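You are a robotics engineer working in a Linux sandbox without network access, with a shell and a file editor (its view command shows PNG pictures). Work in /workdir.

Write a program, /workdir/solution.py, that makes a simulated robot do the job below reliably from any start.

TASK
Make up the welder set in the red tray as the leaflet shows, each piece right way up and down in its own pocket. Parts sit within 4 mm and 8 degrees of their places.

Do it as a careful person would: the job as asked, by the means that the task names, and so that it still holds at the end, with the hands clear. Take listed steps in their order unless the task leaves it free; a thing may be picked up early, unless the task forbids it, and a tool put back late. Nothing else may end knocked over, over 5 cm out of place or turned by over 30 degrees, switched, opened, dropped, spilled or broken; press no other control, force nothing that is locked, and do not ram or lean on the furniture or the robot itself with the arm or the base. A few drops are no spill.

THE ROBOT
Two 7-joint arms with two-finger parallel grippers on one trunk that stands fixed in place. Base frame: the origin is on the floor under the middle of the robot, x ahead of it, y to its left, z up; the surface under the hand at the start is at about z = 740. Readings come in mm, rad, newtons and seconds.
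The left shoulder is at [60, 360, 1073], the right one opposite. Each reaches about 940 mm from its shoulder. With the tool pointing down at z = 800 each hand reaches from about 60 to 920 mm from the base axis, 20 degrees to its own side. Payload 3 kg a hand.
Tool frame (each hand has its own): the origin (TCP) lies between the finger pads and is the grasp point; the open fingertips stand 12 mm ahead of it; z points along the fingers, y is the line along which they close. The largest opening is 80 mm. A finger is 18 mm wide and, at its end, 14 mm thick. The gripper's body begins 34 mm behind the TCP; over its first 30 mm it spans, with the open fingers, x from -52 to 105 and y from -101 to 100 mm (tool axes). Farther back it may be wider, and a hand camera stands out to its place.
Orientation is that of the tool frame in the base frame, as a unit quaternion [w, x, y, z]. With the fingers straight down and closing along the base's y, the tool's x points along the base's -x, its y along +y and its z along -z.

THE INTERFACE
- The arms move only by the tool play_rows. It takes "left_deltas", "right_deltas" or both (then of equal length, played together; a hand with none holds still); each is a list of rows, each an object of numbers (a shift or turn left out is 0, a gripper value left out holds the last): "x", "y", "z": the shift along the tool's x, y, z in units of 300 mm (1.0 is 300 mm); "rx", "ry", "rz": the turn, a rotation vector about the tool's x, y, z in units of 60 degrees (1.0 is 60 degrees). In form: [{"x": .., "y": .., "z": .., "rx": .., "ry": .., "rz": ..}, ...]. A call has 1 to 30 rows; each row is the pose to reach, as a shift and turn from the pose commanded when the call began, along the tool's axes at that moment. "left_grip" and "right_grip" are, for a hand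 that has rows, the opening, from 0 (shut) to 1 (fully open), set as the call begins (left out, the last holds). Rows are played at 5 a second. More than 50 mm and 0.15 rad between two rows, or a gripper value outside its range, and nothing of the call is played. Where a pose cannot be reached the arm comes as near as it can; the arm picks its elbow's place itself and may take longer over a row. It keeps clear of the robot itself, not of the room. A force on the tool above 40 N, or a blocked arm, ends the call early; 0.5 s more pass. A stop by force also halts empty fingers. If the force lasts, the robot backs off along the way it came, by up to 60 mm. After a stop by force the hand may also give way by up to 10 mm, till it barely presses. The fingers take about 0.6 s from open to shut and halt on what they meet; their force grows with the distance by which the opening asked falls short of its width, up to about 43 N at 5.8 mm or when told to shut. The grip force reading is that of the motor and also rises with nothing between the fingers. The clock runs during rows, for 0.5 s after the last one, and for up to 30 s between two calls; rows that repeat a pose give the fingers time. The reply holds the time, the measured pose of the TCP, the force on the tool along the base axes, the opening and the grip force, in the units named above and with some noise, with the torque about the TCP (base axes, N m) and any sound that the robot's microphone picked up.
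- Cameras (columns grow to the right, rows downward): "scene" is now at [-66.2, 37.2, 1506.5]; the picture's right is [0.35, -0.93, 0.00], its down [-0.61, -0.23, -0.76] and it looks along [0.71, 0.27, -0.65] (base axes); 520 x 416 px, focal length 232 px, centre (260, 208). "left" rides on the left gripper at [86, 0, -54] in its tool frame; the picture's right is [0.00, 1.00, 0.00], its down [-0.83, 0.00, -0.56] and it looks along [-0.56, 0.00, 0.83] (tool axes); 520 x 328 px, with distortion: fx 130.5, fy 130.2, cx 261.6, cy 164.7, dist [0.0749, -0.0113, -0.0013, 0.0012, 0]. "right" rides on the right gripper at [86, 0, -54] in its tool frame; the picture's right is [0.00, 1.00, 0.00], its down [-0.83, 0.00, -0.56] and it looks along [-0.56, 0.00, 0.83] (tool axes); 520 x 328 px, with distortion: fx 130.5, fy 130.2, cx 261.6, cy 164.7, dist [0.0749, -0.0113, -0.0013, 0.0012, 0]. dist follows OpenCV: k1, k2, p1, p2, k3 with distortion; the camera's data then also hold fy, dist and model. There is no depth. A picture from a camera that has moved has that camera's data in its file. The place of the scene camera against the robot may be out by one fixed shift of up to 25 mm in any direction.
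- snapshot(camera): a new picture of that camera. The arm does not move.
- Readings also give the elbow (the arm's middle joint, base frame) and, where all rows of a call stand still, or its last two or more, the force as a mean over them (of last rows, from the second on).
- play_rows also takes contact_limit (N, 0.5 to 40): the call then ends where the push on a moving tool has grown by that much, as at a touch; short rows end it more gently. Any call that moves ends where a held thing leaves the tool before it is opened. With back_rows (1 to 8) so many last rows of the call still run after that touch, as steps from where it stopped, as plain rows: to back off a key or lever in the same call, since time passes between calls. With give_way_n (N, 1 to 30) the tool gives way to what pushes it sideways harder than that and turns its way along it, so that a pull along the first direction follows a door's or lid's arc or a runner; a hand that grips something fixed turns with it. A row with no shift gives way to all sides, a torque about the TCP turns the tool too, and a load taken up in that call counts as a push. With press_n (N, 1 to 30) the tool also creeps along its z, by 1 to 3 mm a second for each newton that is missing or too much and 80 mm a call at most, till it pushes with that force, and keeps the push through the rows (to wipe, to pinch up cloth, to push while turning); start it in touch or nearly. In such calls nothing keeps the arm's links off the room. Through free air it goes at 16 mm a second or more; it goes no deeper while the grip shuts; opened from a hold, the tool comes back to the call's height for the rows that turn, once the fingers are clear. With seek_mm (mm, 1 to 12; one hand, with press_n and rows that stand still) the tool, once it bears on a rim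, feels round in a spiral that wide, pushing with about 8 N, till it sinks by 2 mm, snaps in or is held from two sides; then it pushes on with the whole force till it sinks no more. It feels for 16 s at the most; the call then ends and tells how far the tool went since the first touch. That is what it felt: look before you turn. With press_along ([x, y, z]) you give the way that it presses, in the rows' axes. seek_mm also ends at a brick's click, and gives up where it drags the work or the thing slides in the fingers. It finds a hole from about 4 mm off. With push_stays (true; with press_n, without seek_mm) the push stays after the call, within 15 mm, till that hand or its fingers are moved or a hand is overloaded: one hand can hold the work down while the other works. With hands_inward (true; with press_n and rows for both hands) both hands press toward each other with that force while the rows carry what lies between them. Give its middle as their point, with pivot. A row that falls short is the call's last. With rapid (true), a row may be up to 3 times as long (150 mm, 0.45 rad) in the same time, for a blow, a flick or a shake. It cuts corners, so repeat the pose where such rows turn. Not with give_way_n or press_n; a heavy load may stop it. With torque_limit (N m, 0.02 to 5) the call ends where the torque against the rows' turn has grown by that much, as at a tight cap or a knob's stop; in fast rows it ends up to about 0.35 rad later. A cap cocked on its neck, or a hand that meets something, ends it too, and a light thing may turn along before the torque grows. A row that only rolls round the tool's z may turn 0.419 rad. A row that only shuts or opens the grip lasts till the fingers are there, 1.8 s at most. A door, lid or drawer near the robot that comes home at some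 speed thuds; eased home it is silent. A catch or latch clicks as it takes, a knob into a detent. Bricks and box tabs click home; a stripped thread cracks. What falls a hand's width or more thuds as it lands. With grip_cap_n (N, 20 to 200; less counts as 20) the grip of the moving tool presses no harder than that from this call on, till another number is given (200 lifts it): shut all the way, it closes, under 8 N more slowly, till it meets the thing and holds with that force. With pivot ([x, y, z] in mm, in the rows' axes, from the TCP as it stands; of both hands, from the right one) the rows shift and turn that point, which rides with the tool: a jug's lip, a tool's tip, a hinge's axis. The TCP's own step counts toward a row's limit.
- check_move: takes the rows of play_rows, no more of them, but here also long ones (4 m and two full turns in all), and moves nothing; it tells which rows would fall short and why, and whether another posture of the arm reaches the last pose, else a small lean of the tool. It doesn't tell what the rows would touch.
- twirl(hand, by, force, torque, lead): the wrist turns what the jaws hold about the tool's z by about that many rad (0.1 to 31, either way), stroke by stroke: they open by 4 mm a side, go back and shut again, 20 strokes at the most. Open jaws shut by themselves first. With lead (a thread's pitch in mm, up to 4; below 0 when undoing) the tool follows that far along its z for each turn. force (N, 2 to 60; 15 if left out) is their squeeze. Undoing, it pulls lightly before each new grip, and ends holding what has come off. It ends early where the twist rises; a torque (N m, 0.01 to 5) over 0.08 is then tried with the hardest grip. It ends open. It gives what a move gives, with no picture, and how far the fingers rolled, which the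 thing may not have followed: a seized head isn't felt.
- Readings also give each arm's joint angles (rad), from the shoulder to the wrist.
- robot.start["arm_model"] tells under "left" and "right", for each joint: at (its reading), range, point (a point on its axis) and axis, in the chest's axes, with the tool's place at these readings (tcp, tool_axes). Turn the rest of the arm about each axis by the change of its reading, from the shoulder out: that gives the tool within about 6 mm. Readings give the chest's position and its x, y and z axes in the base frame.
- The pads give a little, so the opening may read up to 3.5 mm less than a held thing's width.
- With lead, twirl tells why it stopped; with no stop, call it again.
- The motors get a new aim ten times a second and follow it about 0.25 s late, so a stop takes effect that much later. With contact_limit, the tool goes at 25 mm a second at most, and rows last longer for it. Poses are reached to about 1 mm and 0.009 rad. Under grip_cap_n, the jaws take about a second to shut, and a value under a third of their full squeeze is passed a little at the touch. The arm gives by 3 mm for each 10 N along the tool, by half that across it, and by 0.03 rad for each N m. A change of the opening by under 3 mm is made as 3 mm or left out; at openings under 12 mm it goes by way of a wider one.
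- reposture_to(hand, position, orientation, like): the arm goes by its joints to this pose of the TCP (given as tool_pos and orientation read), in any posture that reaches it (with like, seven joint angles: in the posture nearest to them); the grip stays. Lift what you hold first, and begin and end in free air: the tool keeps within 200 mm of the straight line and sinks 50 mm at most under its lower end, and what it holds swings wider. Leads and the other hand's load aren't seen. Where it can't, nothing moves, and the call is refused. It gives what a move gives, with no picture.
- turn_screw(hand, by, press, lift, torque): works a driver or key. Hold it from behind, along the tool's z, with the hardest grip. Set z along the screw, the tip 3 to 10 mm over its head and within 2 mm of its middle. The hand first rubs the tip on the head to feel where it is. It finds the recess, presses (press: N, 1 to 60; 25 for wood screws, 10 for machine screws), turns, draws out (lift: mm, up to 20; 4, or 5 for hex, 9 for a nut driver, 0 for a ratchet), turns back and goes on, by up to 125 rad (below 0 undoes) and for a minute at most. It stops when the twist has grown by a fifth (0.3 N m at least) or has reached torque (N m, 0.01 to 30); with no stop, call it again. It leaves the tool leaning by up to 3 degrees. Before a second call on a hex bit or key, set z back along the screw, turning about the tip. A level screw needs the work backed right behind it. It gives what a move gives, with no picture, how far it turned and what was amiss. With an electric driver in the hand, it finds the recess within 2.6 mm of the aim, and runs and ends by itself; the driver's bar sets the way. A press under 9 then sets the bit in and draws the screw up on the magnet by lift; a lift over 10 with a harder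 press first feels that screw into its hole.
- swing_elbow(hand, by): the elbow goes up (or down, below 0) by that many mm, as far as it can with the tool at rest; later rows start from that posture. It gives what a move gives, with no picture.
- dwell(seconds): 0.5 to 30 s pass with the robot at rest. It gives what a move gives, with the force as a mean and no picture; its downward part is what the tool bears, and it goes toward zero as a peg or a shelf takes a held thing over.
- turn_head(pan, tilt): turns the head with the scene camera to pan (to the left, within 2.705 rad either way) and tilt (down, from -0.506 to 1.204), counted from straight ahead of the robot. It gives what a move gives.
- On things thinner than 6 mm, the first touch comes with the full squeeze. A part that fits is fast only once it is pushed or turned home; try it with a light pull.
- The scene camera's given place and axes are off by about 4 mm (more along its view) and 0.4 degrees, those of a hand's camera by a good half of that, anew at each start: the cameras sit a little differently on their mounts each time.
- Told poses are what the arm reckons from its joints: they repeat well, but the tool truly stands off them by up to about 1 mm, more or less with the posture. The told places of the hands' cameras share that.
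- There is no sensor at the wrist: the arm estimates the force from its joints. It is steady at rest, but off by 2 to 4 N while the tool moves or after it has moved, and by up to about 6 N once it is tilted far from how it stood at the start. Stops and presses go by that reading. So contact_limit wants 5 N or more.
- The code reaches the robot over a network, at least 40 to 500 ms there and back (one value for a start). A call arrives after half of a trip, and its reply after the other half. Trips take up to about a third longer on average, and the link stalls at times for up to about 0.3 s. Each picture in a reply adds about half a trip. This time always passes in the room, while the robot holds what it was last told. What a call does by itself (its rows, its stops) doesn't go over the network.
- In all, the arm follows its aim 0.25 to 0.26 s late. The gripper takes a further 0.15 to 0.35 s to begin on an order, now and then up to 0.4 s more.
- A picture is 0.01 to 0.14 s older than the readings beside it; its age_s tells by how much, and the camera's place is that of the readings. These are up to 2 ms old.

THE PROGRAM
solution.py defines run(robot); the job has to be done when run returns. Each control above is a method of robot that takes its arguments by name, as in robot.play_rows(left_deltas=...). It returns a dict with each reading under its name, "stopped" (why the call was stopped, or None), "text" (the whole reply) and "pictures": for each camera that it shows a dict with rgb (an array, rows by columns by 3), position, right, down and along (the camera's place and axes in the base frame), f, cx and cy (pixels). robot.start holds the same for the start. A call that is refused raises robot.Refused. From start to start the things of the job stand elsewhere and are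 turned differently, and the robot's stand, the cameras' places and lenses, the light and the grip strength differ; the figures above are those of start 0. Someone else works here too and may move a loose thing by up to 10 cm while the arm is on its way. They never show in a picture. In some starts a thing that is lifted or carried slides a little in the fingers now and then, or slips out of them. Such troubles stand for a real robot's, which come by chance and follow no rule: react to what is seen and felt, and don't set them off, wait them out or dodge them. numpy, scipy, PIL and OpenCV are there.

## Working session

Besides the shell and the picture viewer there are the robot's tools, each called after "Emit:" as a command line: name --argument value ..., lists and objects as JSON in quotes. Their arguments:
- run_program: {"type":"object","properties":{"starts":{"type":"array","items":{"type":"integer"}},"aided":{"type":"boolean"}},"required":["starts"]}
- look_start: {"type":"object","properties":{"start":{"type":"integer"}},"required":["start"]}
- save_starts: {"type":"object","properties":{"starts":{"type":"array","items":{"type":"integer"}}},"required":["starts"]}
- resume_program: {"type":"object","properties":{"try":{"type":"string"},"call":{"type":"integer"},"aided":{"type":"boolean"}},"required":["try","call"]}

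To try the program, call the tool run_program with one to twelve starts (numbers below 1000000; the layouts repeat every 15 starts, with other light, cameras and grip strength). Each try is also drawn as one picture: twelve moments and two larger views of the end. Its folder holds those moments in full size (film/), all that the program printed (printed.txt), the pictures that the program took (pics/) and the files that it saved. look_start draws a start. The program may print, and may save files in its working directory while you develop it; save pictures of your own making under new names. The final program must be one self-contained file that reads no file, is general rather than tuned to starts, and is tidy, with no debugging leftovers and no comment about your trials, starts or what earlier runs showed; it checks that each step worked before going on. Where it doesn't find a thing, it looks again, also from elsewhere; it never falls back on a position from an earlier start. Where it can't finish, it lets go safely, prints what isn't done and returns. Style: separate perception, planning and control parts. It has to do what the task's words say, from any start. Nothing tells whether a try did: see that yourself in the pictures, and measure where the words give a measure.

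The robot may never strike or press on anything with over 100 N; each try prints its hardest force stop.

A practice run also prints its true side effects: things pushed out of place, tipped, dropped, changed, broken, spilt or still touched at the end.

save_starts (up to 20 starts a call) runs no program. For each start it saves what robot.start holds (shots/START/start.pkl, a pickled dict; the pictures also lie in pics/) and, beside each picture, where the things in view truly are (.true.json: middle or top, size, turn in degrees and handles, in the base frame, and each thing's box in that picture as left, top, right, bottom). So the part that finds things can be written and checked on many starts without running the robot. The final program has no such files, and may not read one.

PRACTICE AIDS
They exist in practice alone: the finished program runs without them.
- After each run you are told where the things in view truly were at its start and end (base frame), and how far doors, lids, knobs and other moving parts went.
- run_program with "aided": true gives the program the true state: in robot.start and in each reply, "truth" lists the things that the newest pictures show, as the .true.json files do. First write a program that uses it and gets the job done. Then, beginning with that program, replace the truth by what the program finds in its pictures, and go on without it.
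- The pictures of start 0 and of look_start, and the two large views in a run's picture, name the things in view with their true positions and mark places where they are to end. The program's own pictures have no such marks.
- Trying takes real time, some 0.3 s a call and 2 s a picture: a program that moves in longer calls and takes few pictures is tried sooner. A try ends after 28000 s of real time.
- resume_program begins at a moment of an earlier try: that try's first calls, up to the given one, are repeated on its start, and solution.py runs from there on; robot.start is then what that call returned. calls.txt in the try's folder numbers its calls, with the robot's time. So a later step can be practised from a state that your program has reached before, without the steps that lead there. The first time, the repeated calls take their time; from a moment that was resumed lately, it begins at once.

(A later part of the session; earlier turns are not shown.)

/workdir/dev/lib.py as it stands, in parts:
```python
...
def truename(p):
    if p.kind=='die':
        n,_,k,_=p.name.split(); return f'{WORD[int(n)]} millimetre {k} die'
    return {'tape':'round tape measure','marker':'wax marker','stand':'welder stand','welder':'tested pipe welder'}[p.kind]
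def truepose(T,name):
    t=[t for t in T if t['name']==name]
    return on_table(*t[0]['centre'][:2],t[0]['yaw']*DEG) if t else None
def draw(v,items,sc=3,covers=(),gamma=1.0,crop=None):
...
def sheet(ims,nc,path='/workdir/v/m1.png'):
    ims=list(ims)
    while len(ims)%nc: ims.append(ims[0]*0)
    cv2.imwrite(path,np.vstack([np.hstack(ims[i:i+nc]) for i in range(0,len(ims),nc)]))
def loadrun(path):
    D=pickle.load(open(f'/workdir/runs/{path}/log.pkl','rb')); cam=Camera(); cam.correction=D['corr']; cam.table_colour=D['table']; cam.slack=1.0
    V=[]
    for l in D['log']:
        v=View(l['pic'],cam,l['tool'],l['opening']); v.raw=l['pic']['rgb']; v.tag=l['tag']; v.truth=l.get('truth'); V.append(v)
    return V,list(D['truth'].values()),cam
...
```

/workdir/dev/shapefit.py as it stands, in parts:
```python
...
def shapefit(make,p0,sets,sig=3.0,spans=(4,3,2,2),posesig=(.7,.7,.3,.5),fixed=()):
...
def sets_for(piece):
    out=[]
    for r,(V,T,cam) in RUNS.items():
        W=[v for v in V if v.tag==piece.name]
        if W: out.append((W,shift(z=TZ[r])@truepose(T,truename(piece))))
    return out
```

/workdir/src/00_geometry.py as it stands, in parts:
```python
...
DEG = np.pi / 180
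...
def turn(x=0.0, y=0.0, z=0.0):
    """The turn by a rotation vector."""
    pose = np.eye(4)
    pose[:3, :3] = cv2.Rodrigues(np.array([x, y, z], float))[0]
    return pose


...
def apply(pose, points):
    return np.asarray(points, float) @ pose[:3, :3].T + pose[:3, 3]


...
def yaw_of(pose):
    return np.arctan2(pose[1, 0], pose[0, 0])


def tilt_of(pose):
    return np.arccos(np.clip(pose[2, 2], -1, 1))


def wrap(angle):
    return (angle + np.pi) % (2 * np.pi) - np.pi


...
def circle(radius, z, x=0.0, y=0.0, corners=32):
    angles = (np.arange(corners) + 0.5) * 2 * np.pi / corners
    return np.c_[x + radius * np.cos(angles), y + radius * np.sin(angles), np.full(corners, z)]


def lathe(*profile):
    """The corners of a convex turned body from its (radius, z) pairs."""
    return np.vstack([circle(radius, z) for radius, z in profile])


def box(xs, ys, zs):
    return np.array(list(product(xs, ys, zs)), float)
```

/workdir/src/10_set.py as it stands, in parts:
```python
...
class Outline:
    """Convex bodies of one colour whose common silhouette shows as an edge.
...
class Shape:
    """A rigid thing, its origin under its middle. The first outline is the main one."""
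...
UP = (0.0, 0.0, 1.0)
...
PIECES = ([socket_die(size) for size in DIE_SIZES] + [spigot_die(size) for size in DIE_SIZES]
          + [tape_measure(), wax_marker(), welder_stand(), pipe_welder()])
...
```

View /workdir/v/m1.png

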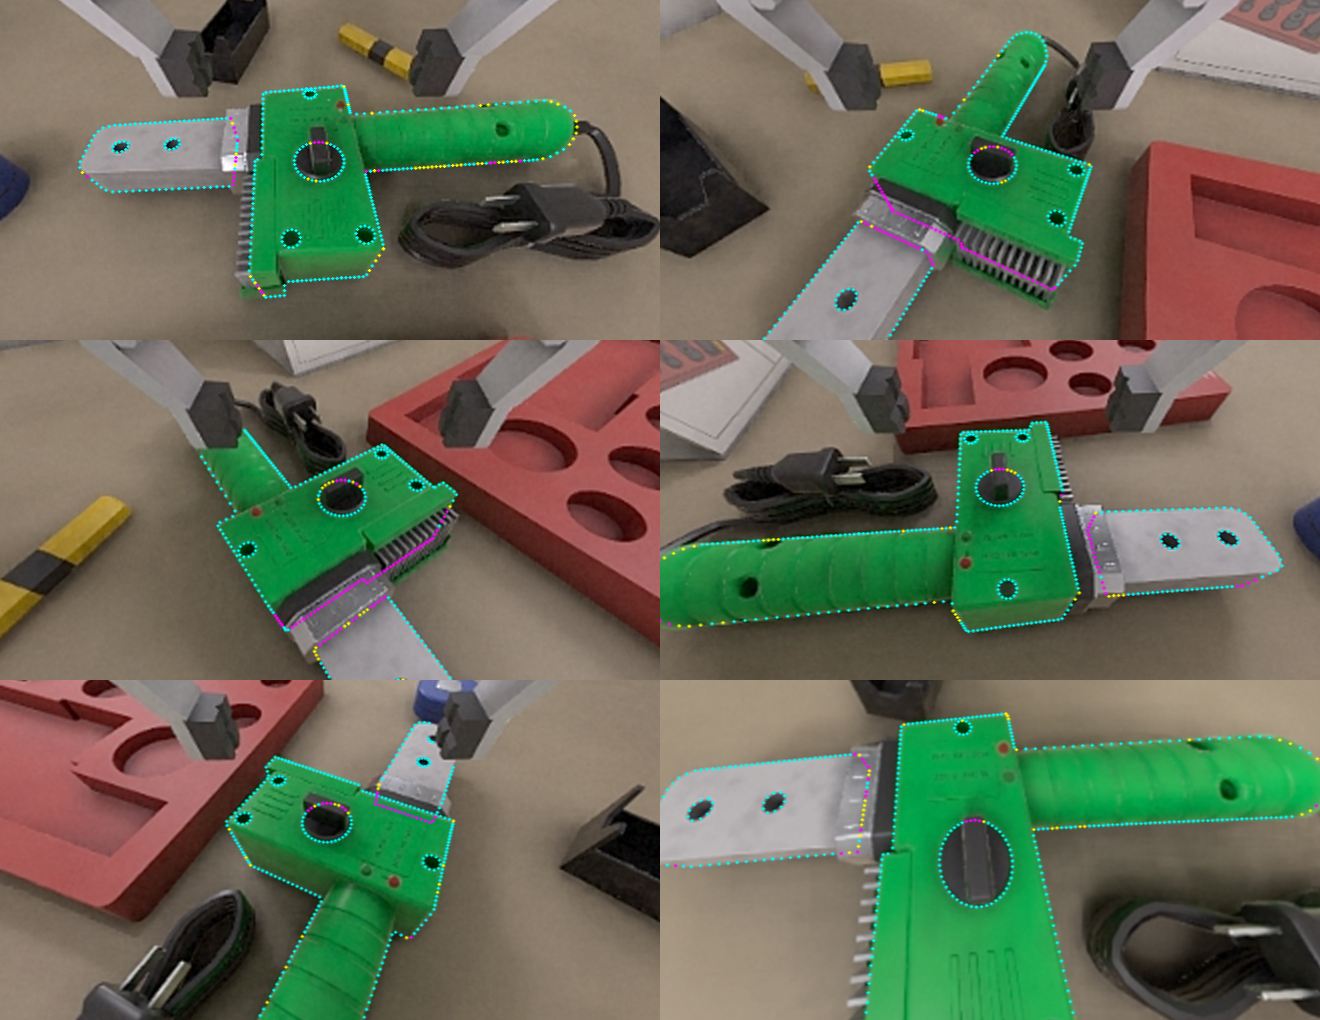

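```bash
cd /workdir && python3 - <<'E'
exec(open('/workdir/dev/lib.py').read())
V,T,cam=loadrun('008_start13')
ims=[]
for i,ks in ((7,(0,1)),(4,(0,1)),(3,(0,1)),(8,(0,1)),(9,(0,2,3,4)),(10,(0,2,3,4))):
    p=PIECES[i]; po=truepose(T,truename(p)); W=[v for v in V if v.tag==p.name]
    for k in ks:
        ims.append(draw(W[k],[],3,gamma=.5,crop=(po[:3,3]+[0,0,15],130,120)))
sheet(ims,4)
E
```

```text
(no output)
```

View /workdir/v/m1.png

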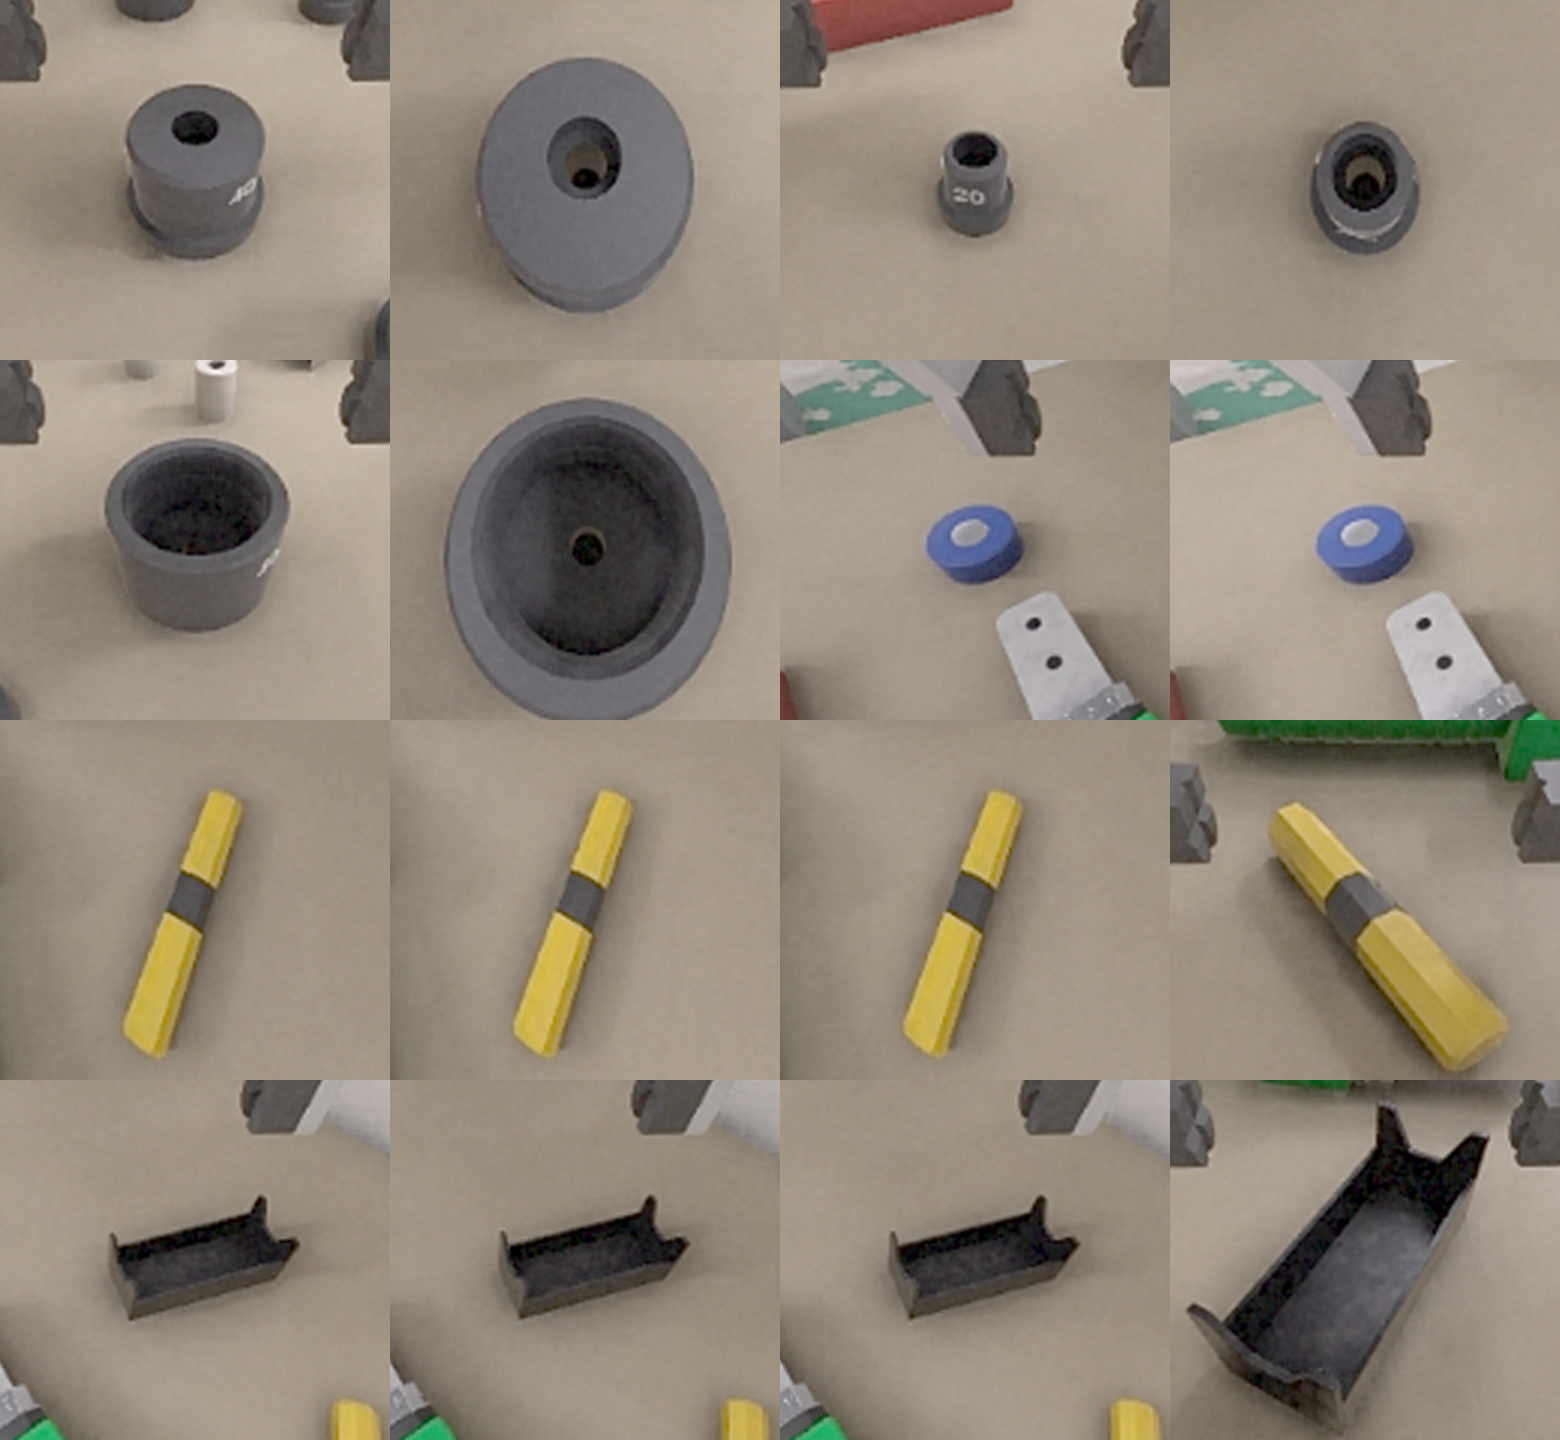

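```bash
cd /workdir && python3 - <<'E'
exec(open('/workdir/dev/lib.py').read())
for r in ('008_start13','008_start3'):
  V,T,cam=loadrun(r)
  for v in V[6:36]:
    P=v.tool@np.diag([-1,1,-1,1]); c=P[:3,3]
    print(v.tag,c,round(yaw_of(P)/DEG,1),'rel',round(wrap(yaw_of(P)-np.arctan2(c[1]-360,c[0]-60))/DEG,1),round(tilt_of(P)/DEG,1))
E
sed -n 50,70p runs/008_start13/calls.txt; ls runs/008_start13 runs/008_start13/film
```

```text
tray [447.2 378.  846.7] 179.8 rel 177.1 0.3
tray [534.6 293.7 846.3] -89.9 rel -82.0 0.5
tray [621.1 379.3 846.6] 0.2 rel -1.7 0.1
pipe welder [591.4 640.4 824.3] 85.4 rel 57.6 0.3
pipe welder [595.5 704.1 825.5] 85.9 rel 53.1 0.2
pipe welder [598.6 634.7 825.2] 25.3 rel -1.7 0.6
pipe welder [656.9 663.4 824.4] 26.0 rel -0.9 0.2
pipe welder [597.6 624.3 825.2] -34.8 rel -61.0 0.2
pipe welder [652.4 588.8 825.7] -33.8 rel -54.9 0.4
pipe welder [589.5 619.4 825.1] -94.0 rel -120.1 0.2
pipe welder [584.1 556.5 825. ] -94.1 rel -114.7 0.4
pipe welder [580.7 625.7 824.8] -154.5 rel 178.5 0.2
pipe welder [522.1 596.8 825.4] -154.2 rel 178.6 0.2
welder stand [534.2 725.9 898.3] 146.1 rel 108.4 0.2
welder stand [534.2 725.9 898.7] 146.1 rel 108.4 0.2
welder stand [535.2 724.8 897.9] 146.2 rel 108.7 0.2
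welder stand [534.3 723.3 898.1] 146.2 rel 108.7 0.2
welder stand [536.  788.4 800.1] -77.3 rel -119.3 0.3
welder stand [525.5 791.2 799.8] -137.3 rel 179.9 0.2
wax marker [584.9 778.8 900.3] 153.2 rel 114.6 0.2
wax marker [584.9 778.7 900.2] 153.2 rel 114.6 0.3
wax marker [584.9 778.7 900.2] 153.2 rel 114.6 0.3
wax marker [584.9 778.7 900.3] 153.2 rel 114.6 0.3
wax marker [666.7 757.4 774.6] -85.9 rel -119.2 0.1
wax marker [657.6 763.  775.1] -146.3 rel 179.7 0.2
tape measure [544.3 717.9 900.5] 145.4 rel 109.0 0.3
tape measure [544.3 717.9 900.5] 145.4 rel 109.0 0.3
tape measure [407.3 639.  800.2] -49.9 rel -88.7 0.3
40 mm spigot die [536.6  87.8 801.7] -29.4 rel 0.3 0.1
40 mm spigot die [591.8  55.2 800.4] -30.0 rel -0.2 0.2
tray [507.4 383.1 847.1] -179.8 rel 177.3 0.3
tray [594.4 298.3 845.4] -90.2 rel -83.6 0.5
tray [679.5 384.4 845. ] 0.1 rel -2.1 0.4
pipe welder [590.7 640.6 825.5] 85.5 rel 57.7 0.2
pipe welder [596.  704.1 825.6] 85.5 rel 52.8 0.1
pipe welder [598.6 634.  825. ] 25.5 rel -1.4 0.2
pipe welder [657.3 663.1 824.5] 25.7 rel -1.3 0.3
pipe welder [599.2 624.2 824.5] -34.3 rel -60.4 0.3
pipe welder [650.4 590.1 824.6] -34.0 rel -55.3 0.3
pipe welder [588.8 619.7 824.9] -94.5 rel -120.6 0.2
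pipe welder [584.6 556.  825.5] -94.3 rel -114.8 0.3
pipe welder [580.8 625.6 824.5] -154.1 rel 178.9 0.2
pipe welder [522.9 598.  824.3] -154.1 rel 178.7 0.3
welder stand [557.2 700.6 900. ] 143.1 rel 108.6 0.2
welder stand [557.2 700.6 900. ] 143.0 rel 108.6 0.2
welder stand [557.2 700.6 900. ] 143.0 rel 108.6 0.2
welder stand [557.2 700.6 900. ] 143.1 rel 108.6 0.2
welder stand [571.6 745.7 800.1] -82.0 rel -119.0 0.3
welder stand [562.3 750.2 800.1] -142.3 rel 179.9 0.2
tape measure [412.8 488.  800.7] 19.9 rel -0.0 0.3
tape measure [473.6 511.7 799.4] 19.9 rel -0.2 0.1
tape measure [406.9 475.3 800.1] -70.0 rel -88.4 0.2
40 mm spigot die [548.8 -22.1 800.6] -38.1 rel -0.1 0.1
40 mm spigot die [600.2 -64.3 799.6] -38.1 rel 0.1 0.2
40 mm spigot die [535.1 -25.6 800.2] -128.6 rel -89.5 0.3
40 mm socket die [525.3  88.4 799.6] -30.2 rel 0.1 0.3
40 mm socket die [582.4  56.1 800.7] -30.2 rel 0.0 0.3
40 mm socket die [512.3  86.1 800.5] -120.7 rel -89.5 0.1
20 mm socket die [633.2 124.2 800.1] -22.5 rel -0.1 0.1
20 mm socket die [693.   98.7 800.6] -22.5 rel -0.1 0.2
50 77.2 s play_rows
51 79.0 s play_rows
52 79.3 s snapshot
53 80.5 s play_rows
54 80.7 s snapshot
55 81.8 s play_rows
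56 82.7 s play_rows
57 83.0 s snapshot
58 84.2 s play_rows
59 84.5 s snapshot
60 89.0 s play_rows
61 89.3 s snapshot
62 91.8 s play_rows
63 92.1 s snapshot
64 93.6 s play_rows
65 96.4 s play_rows
66 97.5 s play_rows
67 97.8 s snapshot
68 98.9 s play_rows
69 99.2 s snapshot
70 100.3 s play_rows
runs/008_start13:
calls.txt
film
film.png
log.pkl
pics
printed.txt
solution.py

runs/008_start13/film:
00_0s.png
01_12s.png
02_31s.png
03_44s.png
04_57s.png
05_69s.png
06_89s.png
07_102s.png
08_114s.png
09_131s.png
10_155s.png
11_165s.png
```

```bash
cd /workdir && cat > dev/sf2.py <<'E'
exec(open('/workdir/dev/shapefit.py').read())
ims=[]
def show(S,sh,pos,ks):
    for k in ks: ims.append(draw(S[0][0][k],[(sh,pos[0])],3,gamma=.6,crop=(pos[0][:3,3]+[0,0,15],130,120)))
def spig(rf,hf,r0,r1,h,rt,hole,lo):
    return Shape([Outline('dark',[lathe((rf,lo),(rf,hf)),lathe((r0,hf),(r1,h-1),(rt,h))]),Outline('dark',[circle(hole,h)],UP)])
def sock(r0,r1,h,rt,hole,lo):
    return Shape([Outline('dark',[lathe((r0,lo),(r1,h-1),(rt,h))]),Outline('dark',[circle(hole,h)],UP)])
for i,s,h in ((7,40,38),(4,20,30)):
    S=sets_for(PIECES[i]); sh,pos=shapefit(spig,dict(rf=s/2+3,hf=8,r0=s/2,r1=s/2,h=h,rt=s/2-1,hole=6.5,lo=0),S,sig=1,fixed=('h',)); show(S,sh,pos,(0,1))
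for i,s,h in ((3,40,36),(0,20,28)):
    S=sets_for(PIECES[i]); sh,pos=shapefit(sock,dict(r0=s/2+6,r1=s/2+6,h=h,rt=s/2+5,hole=s/2,lo=0),S,sig=1,fixed=('h',)); show(S,sh,pos,(0,1))
def tape(r,h,rt,rb,br,bz):
    return Shape([Outline('blue',[lathe((rb,0),(r,2),(r,h-2),(rt,h))]),Outline('light',[circle(br,bz)],UP)])
S=sets_for(PIECES[8])[::-1]; sh,pos=shapefit(tape,dict(r=26,h=20,rt=25,rb=25,br=10,bz=21),S); show(S,sh,pos,(0,1))
def mark(r,l,a,b,zc):
    section = circle(r / np.cos(np.pi / 8), 0, corners=8)
    return Shape([Outline('yellow',[np.array([(x, y, z + zc) for x, z, _ in section for y in ends]) for ends in ((-l, -a), (b, l))])])
S=sets_for(PIECES[9]); S=[(S[0][0][3:],S[0][1])]; sh,pos=shapefit(mark,dict(r=8,l=49,a=8,b=8,zc=8),S); show(S,sh,pos,(1,2))
def stand(w,l,h,t,x0,z0,x1,z1,w1):
    horns = [np.array([(side * x, end * y, z) for y in (l-t, l) for x, z in ((x0, z0), (w, z0), (w1, z1), (x1, z1))]) for side, end in product((-1, 1), repeat=2)]
    return Shape([Outline("dark", [box((-w, w), (-l, l), (0, h))] + horns)])
S=[(a[3:],b) for a,b in sets_for(PIECES[10])]; sh,pos=shapefit(stand,dict(w=20,l=48,h=24,t=2.5,x0=7,z0=23,x1=15,z1=38,w1=20),S,fixed=('z0',)); show(S,sh,pos,(1,2));show(S[1:],sh,pos[1:],(1,2))
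sheet(ims,4)
E
time python3 dev/sf2.py
```

```text
{'rf': 22.88, 'hf': 8.15, 'r0': 19.89, 'r1': 19.54, 'h': 38.0, 'rt': 18.66, 'hole': 6.69, 'lo': 0.39} poses [[-0.17 -0.43  0.07 -0.  ]
 [-0.16  0.54 -0.02 -0.  ]] med 0.25 640
{'rf': 13.02, 'hf': 8.08, 'r0': 9.98, 'r1': 9.51, 'h': 30.0, 'rt': 8.89, 'hole': 6.66, 'lo': 0.17} poses [[-0.4  -0.09  0.   -0.  ]] med 0.26 205
{'r0': 25.49, 'r1': 26.04, 'h': 36.0, 'rt': 25.03, 'hole': 21.14, 'lo': 0.09} poses [[ 0.32 -0.72 -0.14 -0.  ]
 [ 0.27 -0.23  0.23  0.01]] med 0.23 1075
{'r0': 15.63, 'r1': 16.13, 'h': 28.0, 'rt': 15.0, 'hole': 10.94, 'lo': 0.07} poses [[-0.25  0.75 -0.01 -0.  ]] med 0.24 309
{'r': 26.11, 'h': 21.84, 'rt': 25.31, 'rb': 24.69, 'br': 10.34, 'bz': 21.76} poses [[-0.01  0.15  0.04  0.  ]
 [-0.13  0.08  0.   -0.  ]] med 0.31 576
{'r': 8.11, 'l': 47.92, 'a': 9.35, 'b': 8.95, 'zc': 8.62} poses [[-0.32 -0.17  0.01 -0.07]] med 0.39 285
{'w': 19.68, 'l': 47.9, 'h': 22.54, 't': 2.44, 'x0': 5.87, 'z0': 23.0, 'x1': 14.18, 'z1': 37.74, 'w1': 19.54} poses [[-0.3  -0.11 -0.02  0.04]
 [-0.69  0.15  0.04 -0.16]] med 0.21 547
real	0m2.097s
user	0m2.138s
sys	0m0.176s
```

View /workdir/v/m1.png

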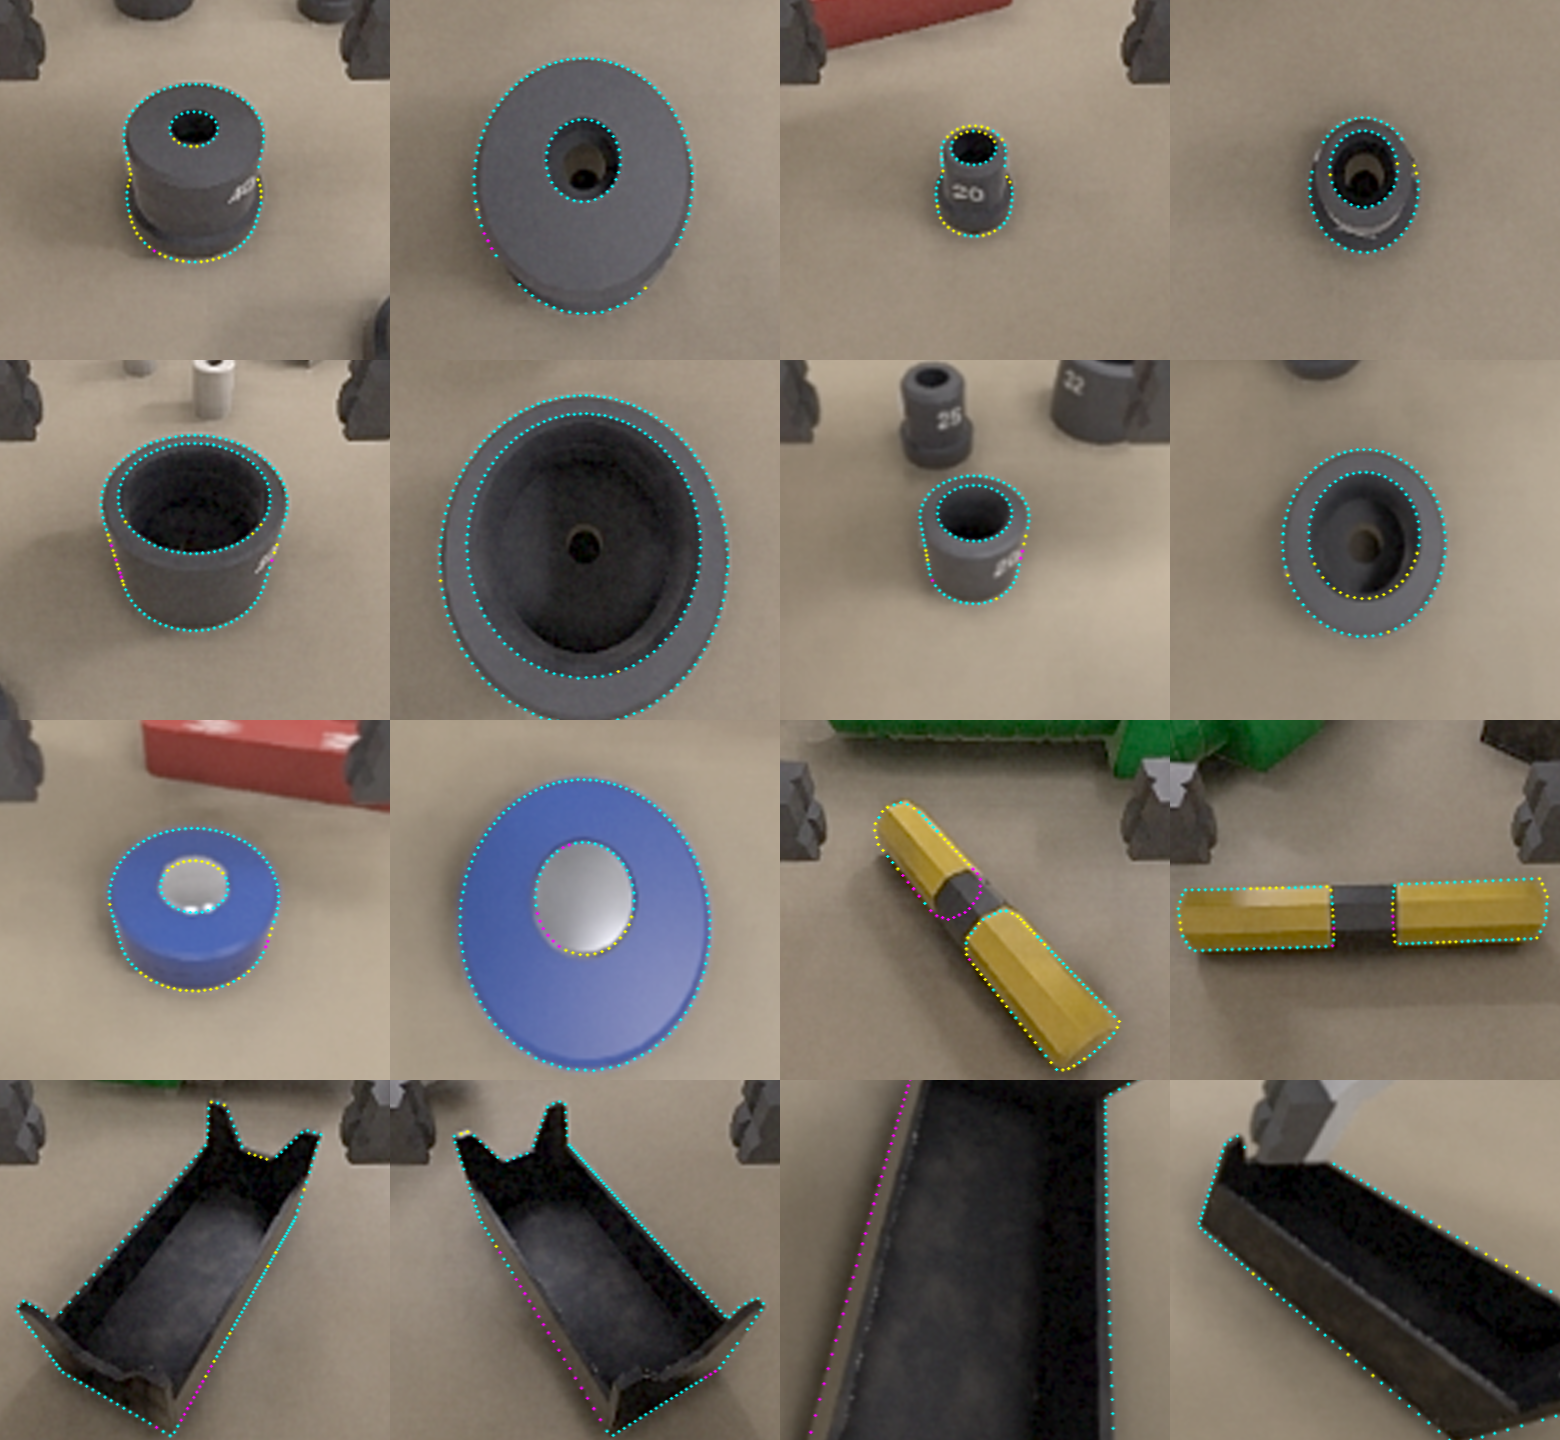

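```bash
cd /workdir && cat > dev/sf3.py <<'E'
exec(open('/workdir/dev/shapefit.py').read())
def mark(r,l,a,zc,roll,ch,n):
    section = apply(turn(z=roll*5*DEG),circle(r / np.cos(np.pi / N), 0, corners=N))
    return Shape([Outline('yellow',[np.array([(x*k, s*y, z*k + zc) for x, z, _ in section for y,k in ((a,1),(l-ch,1),(l,1-ch/8))]) for s in (-1,1)])])
S=sets_for(PIECES[9]); S=[(S[0][0][3:],S[0][1])]
for N in (6,8):
  for roll in (0,3,4.5,6):
    sh,pos=shapefit(mark,dict(r=7.5,l=49,a=9,zc=8,roll=roll,ch=1.5,n=0),S)
E
python3 dev/sf3.py; python3 - <<'E'
exec(open('/workdir/dev/lib.py').read())
V,T,cam=loadrun('008_start13')
p=PIECES[9]; po=truepose(T,truename(p)); W=[v for v in V if v.tag==p.name]
sheet([draw(W[k],[],7,gamma=.8,crop=(apply(po,[0,s*30,8]),100,70)) for k in (4,5) for s in (-1,1)],2)
E
```

```text
{'r': 7.51, 'l': 48.81, 'a': 9.6, 'zc': 8.87, 'roll': -0.57, 'ch': 1.58, 'n': 0.0} poses [[-0.26 -0.25  0.01 -0.11]] med 0.36 289
{'r': 7.88, 'l': 48.75, 'a': 9.74, 'zc': 9.09, 'roll': 1.83, 'ch': 1.99, 'n': 0.0} poses [[-0.14 -0.24  0.01 -0.11]] med 0.36 281
{'r': 7.98, 'l': 48.77, 'a': 9.64, 'zc': 8.92, 'roll': 2.87, 'ch': 2.06, 'n': 0.0} poses [[-0.07 -0.23  0.01 -0.1 ]] med 0.36 273
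{'r': 7.48, 'l': 48.88, 'a': 9.78, 'zc': 8.73, 'roll': 7.93, 'ch': 1.4, 'n': 0.0} poses [[-0.16 -0.16  0.01 -0.1 ]] med 0.46 282
{'r': 8.08, 'l': 48.82, 'a': 9.68, 'zc': 8.99, 'roll': -0.85, 'ch': 1.87, 'n': 0.0} poses [[-0.2  -0.25  0.01 -0.1 ]] med 0.36 287
{'r': 7.95, 'l': 48.7, 'a': 9.52, 'zc': 8.84, 'roll': 4.19, 'ch': 1.63, 'n': 0.0} poses [[-0.17 -0.24  0.01 -0.08]] med 0.41 285
{'r': 7.91, 'l': 48.7, 'a': 9.51, 'zc': 8.89, 'roll': 5.08, 'ch': 1.5, 'n': 0.0} poses [[-0.17 -0.27  0.01 -0.1 ]] med 0.39 290
{'r': 7.88, 'l': 48.73, 'a': 9.58, 'zc': 8.88, 'roll': 6.24, 'ch': 1.52, 'n': 0.0} poses [[-0.2  -0.25  0.01 -0.1 ]] med 0.36 290
```

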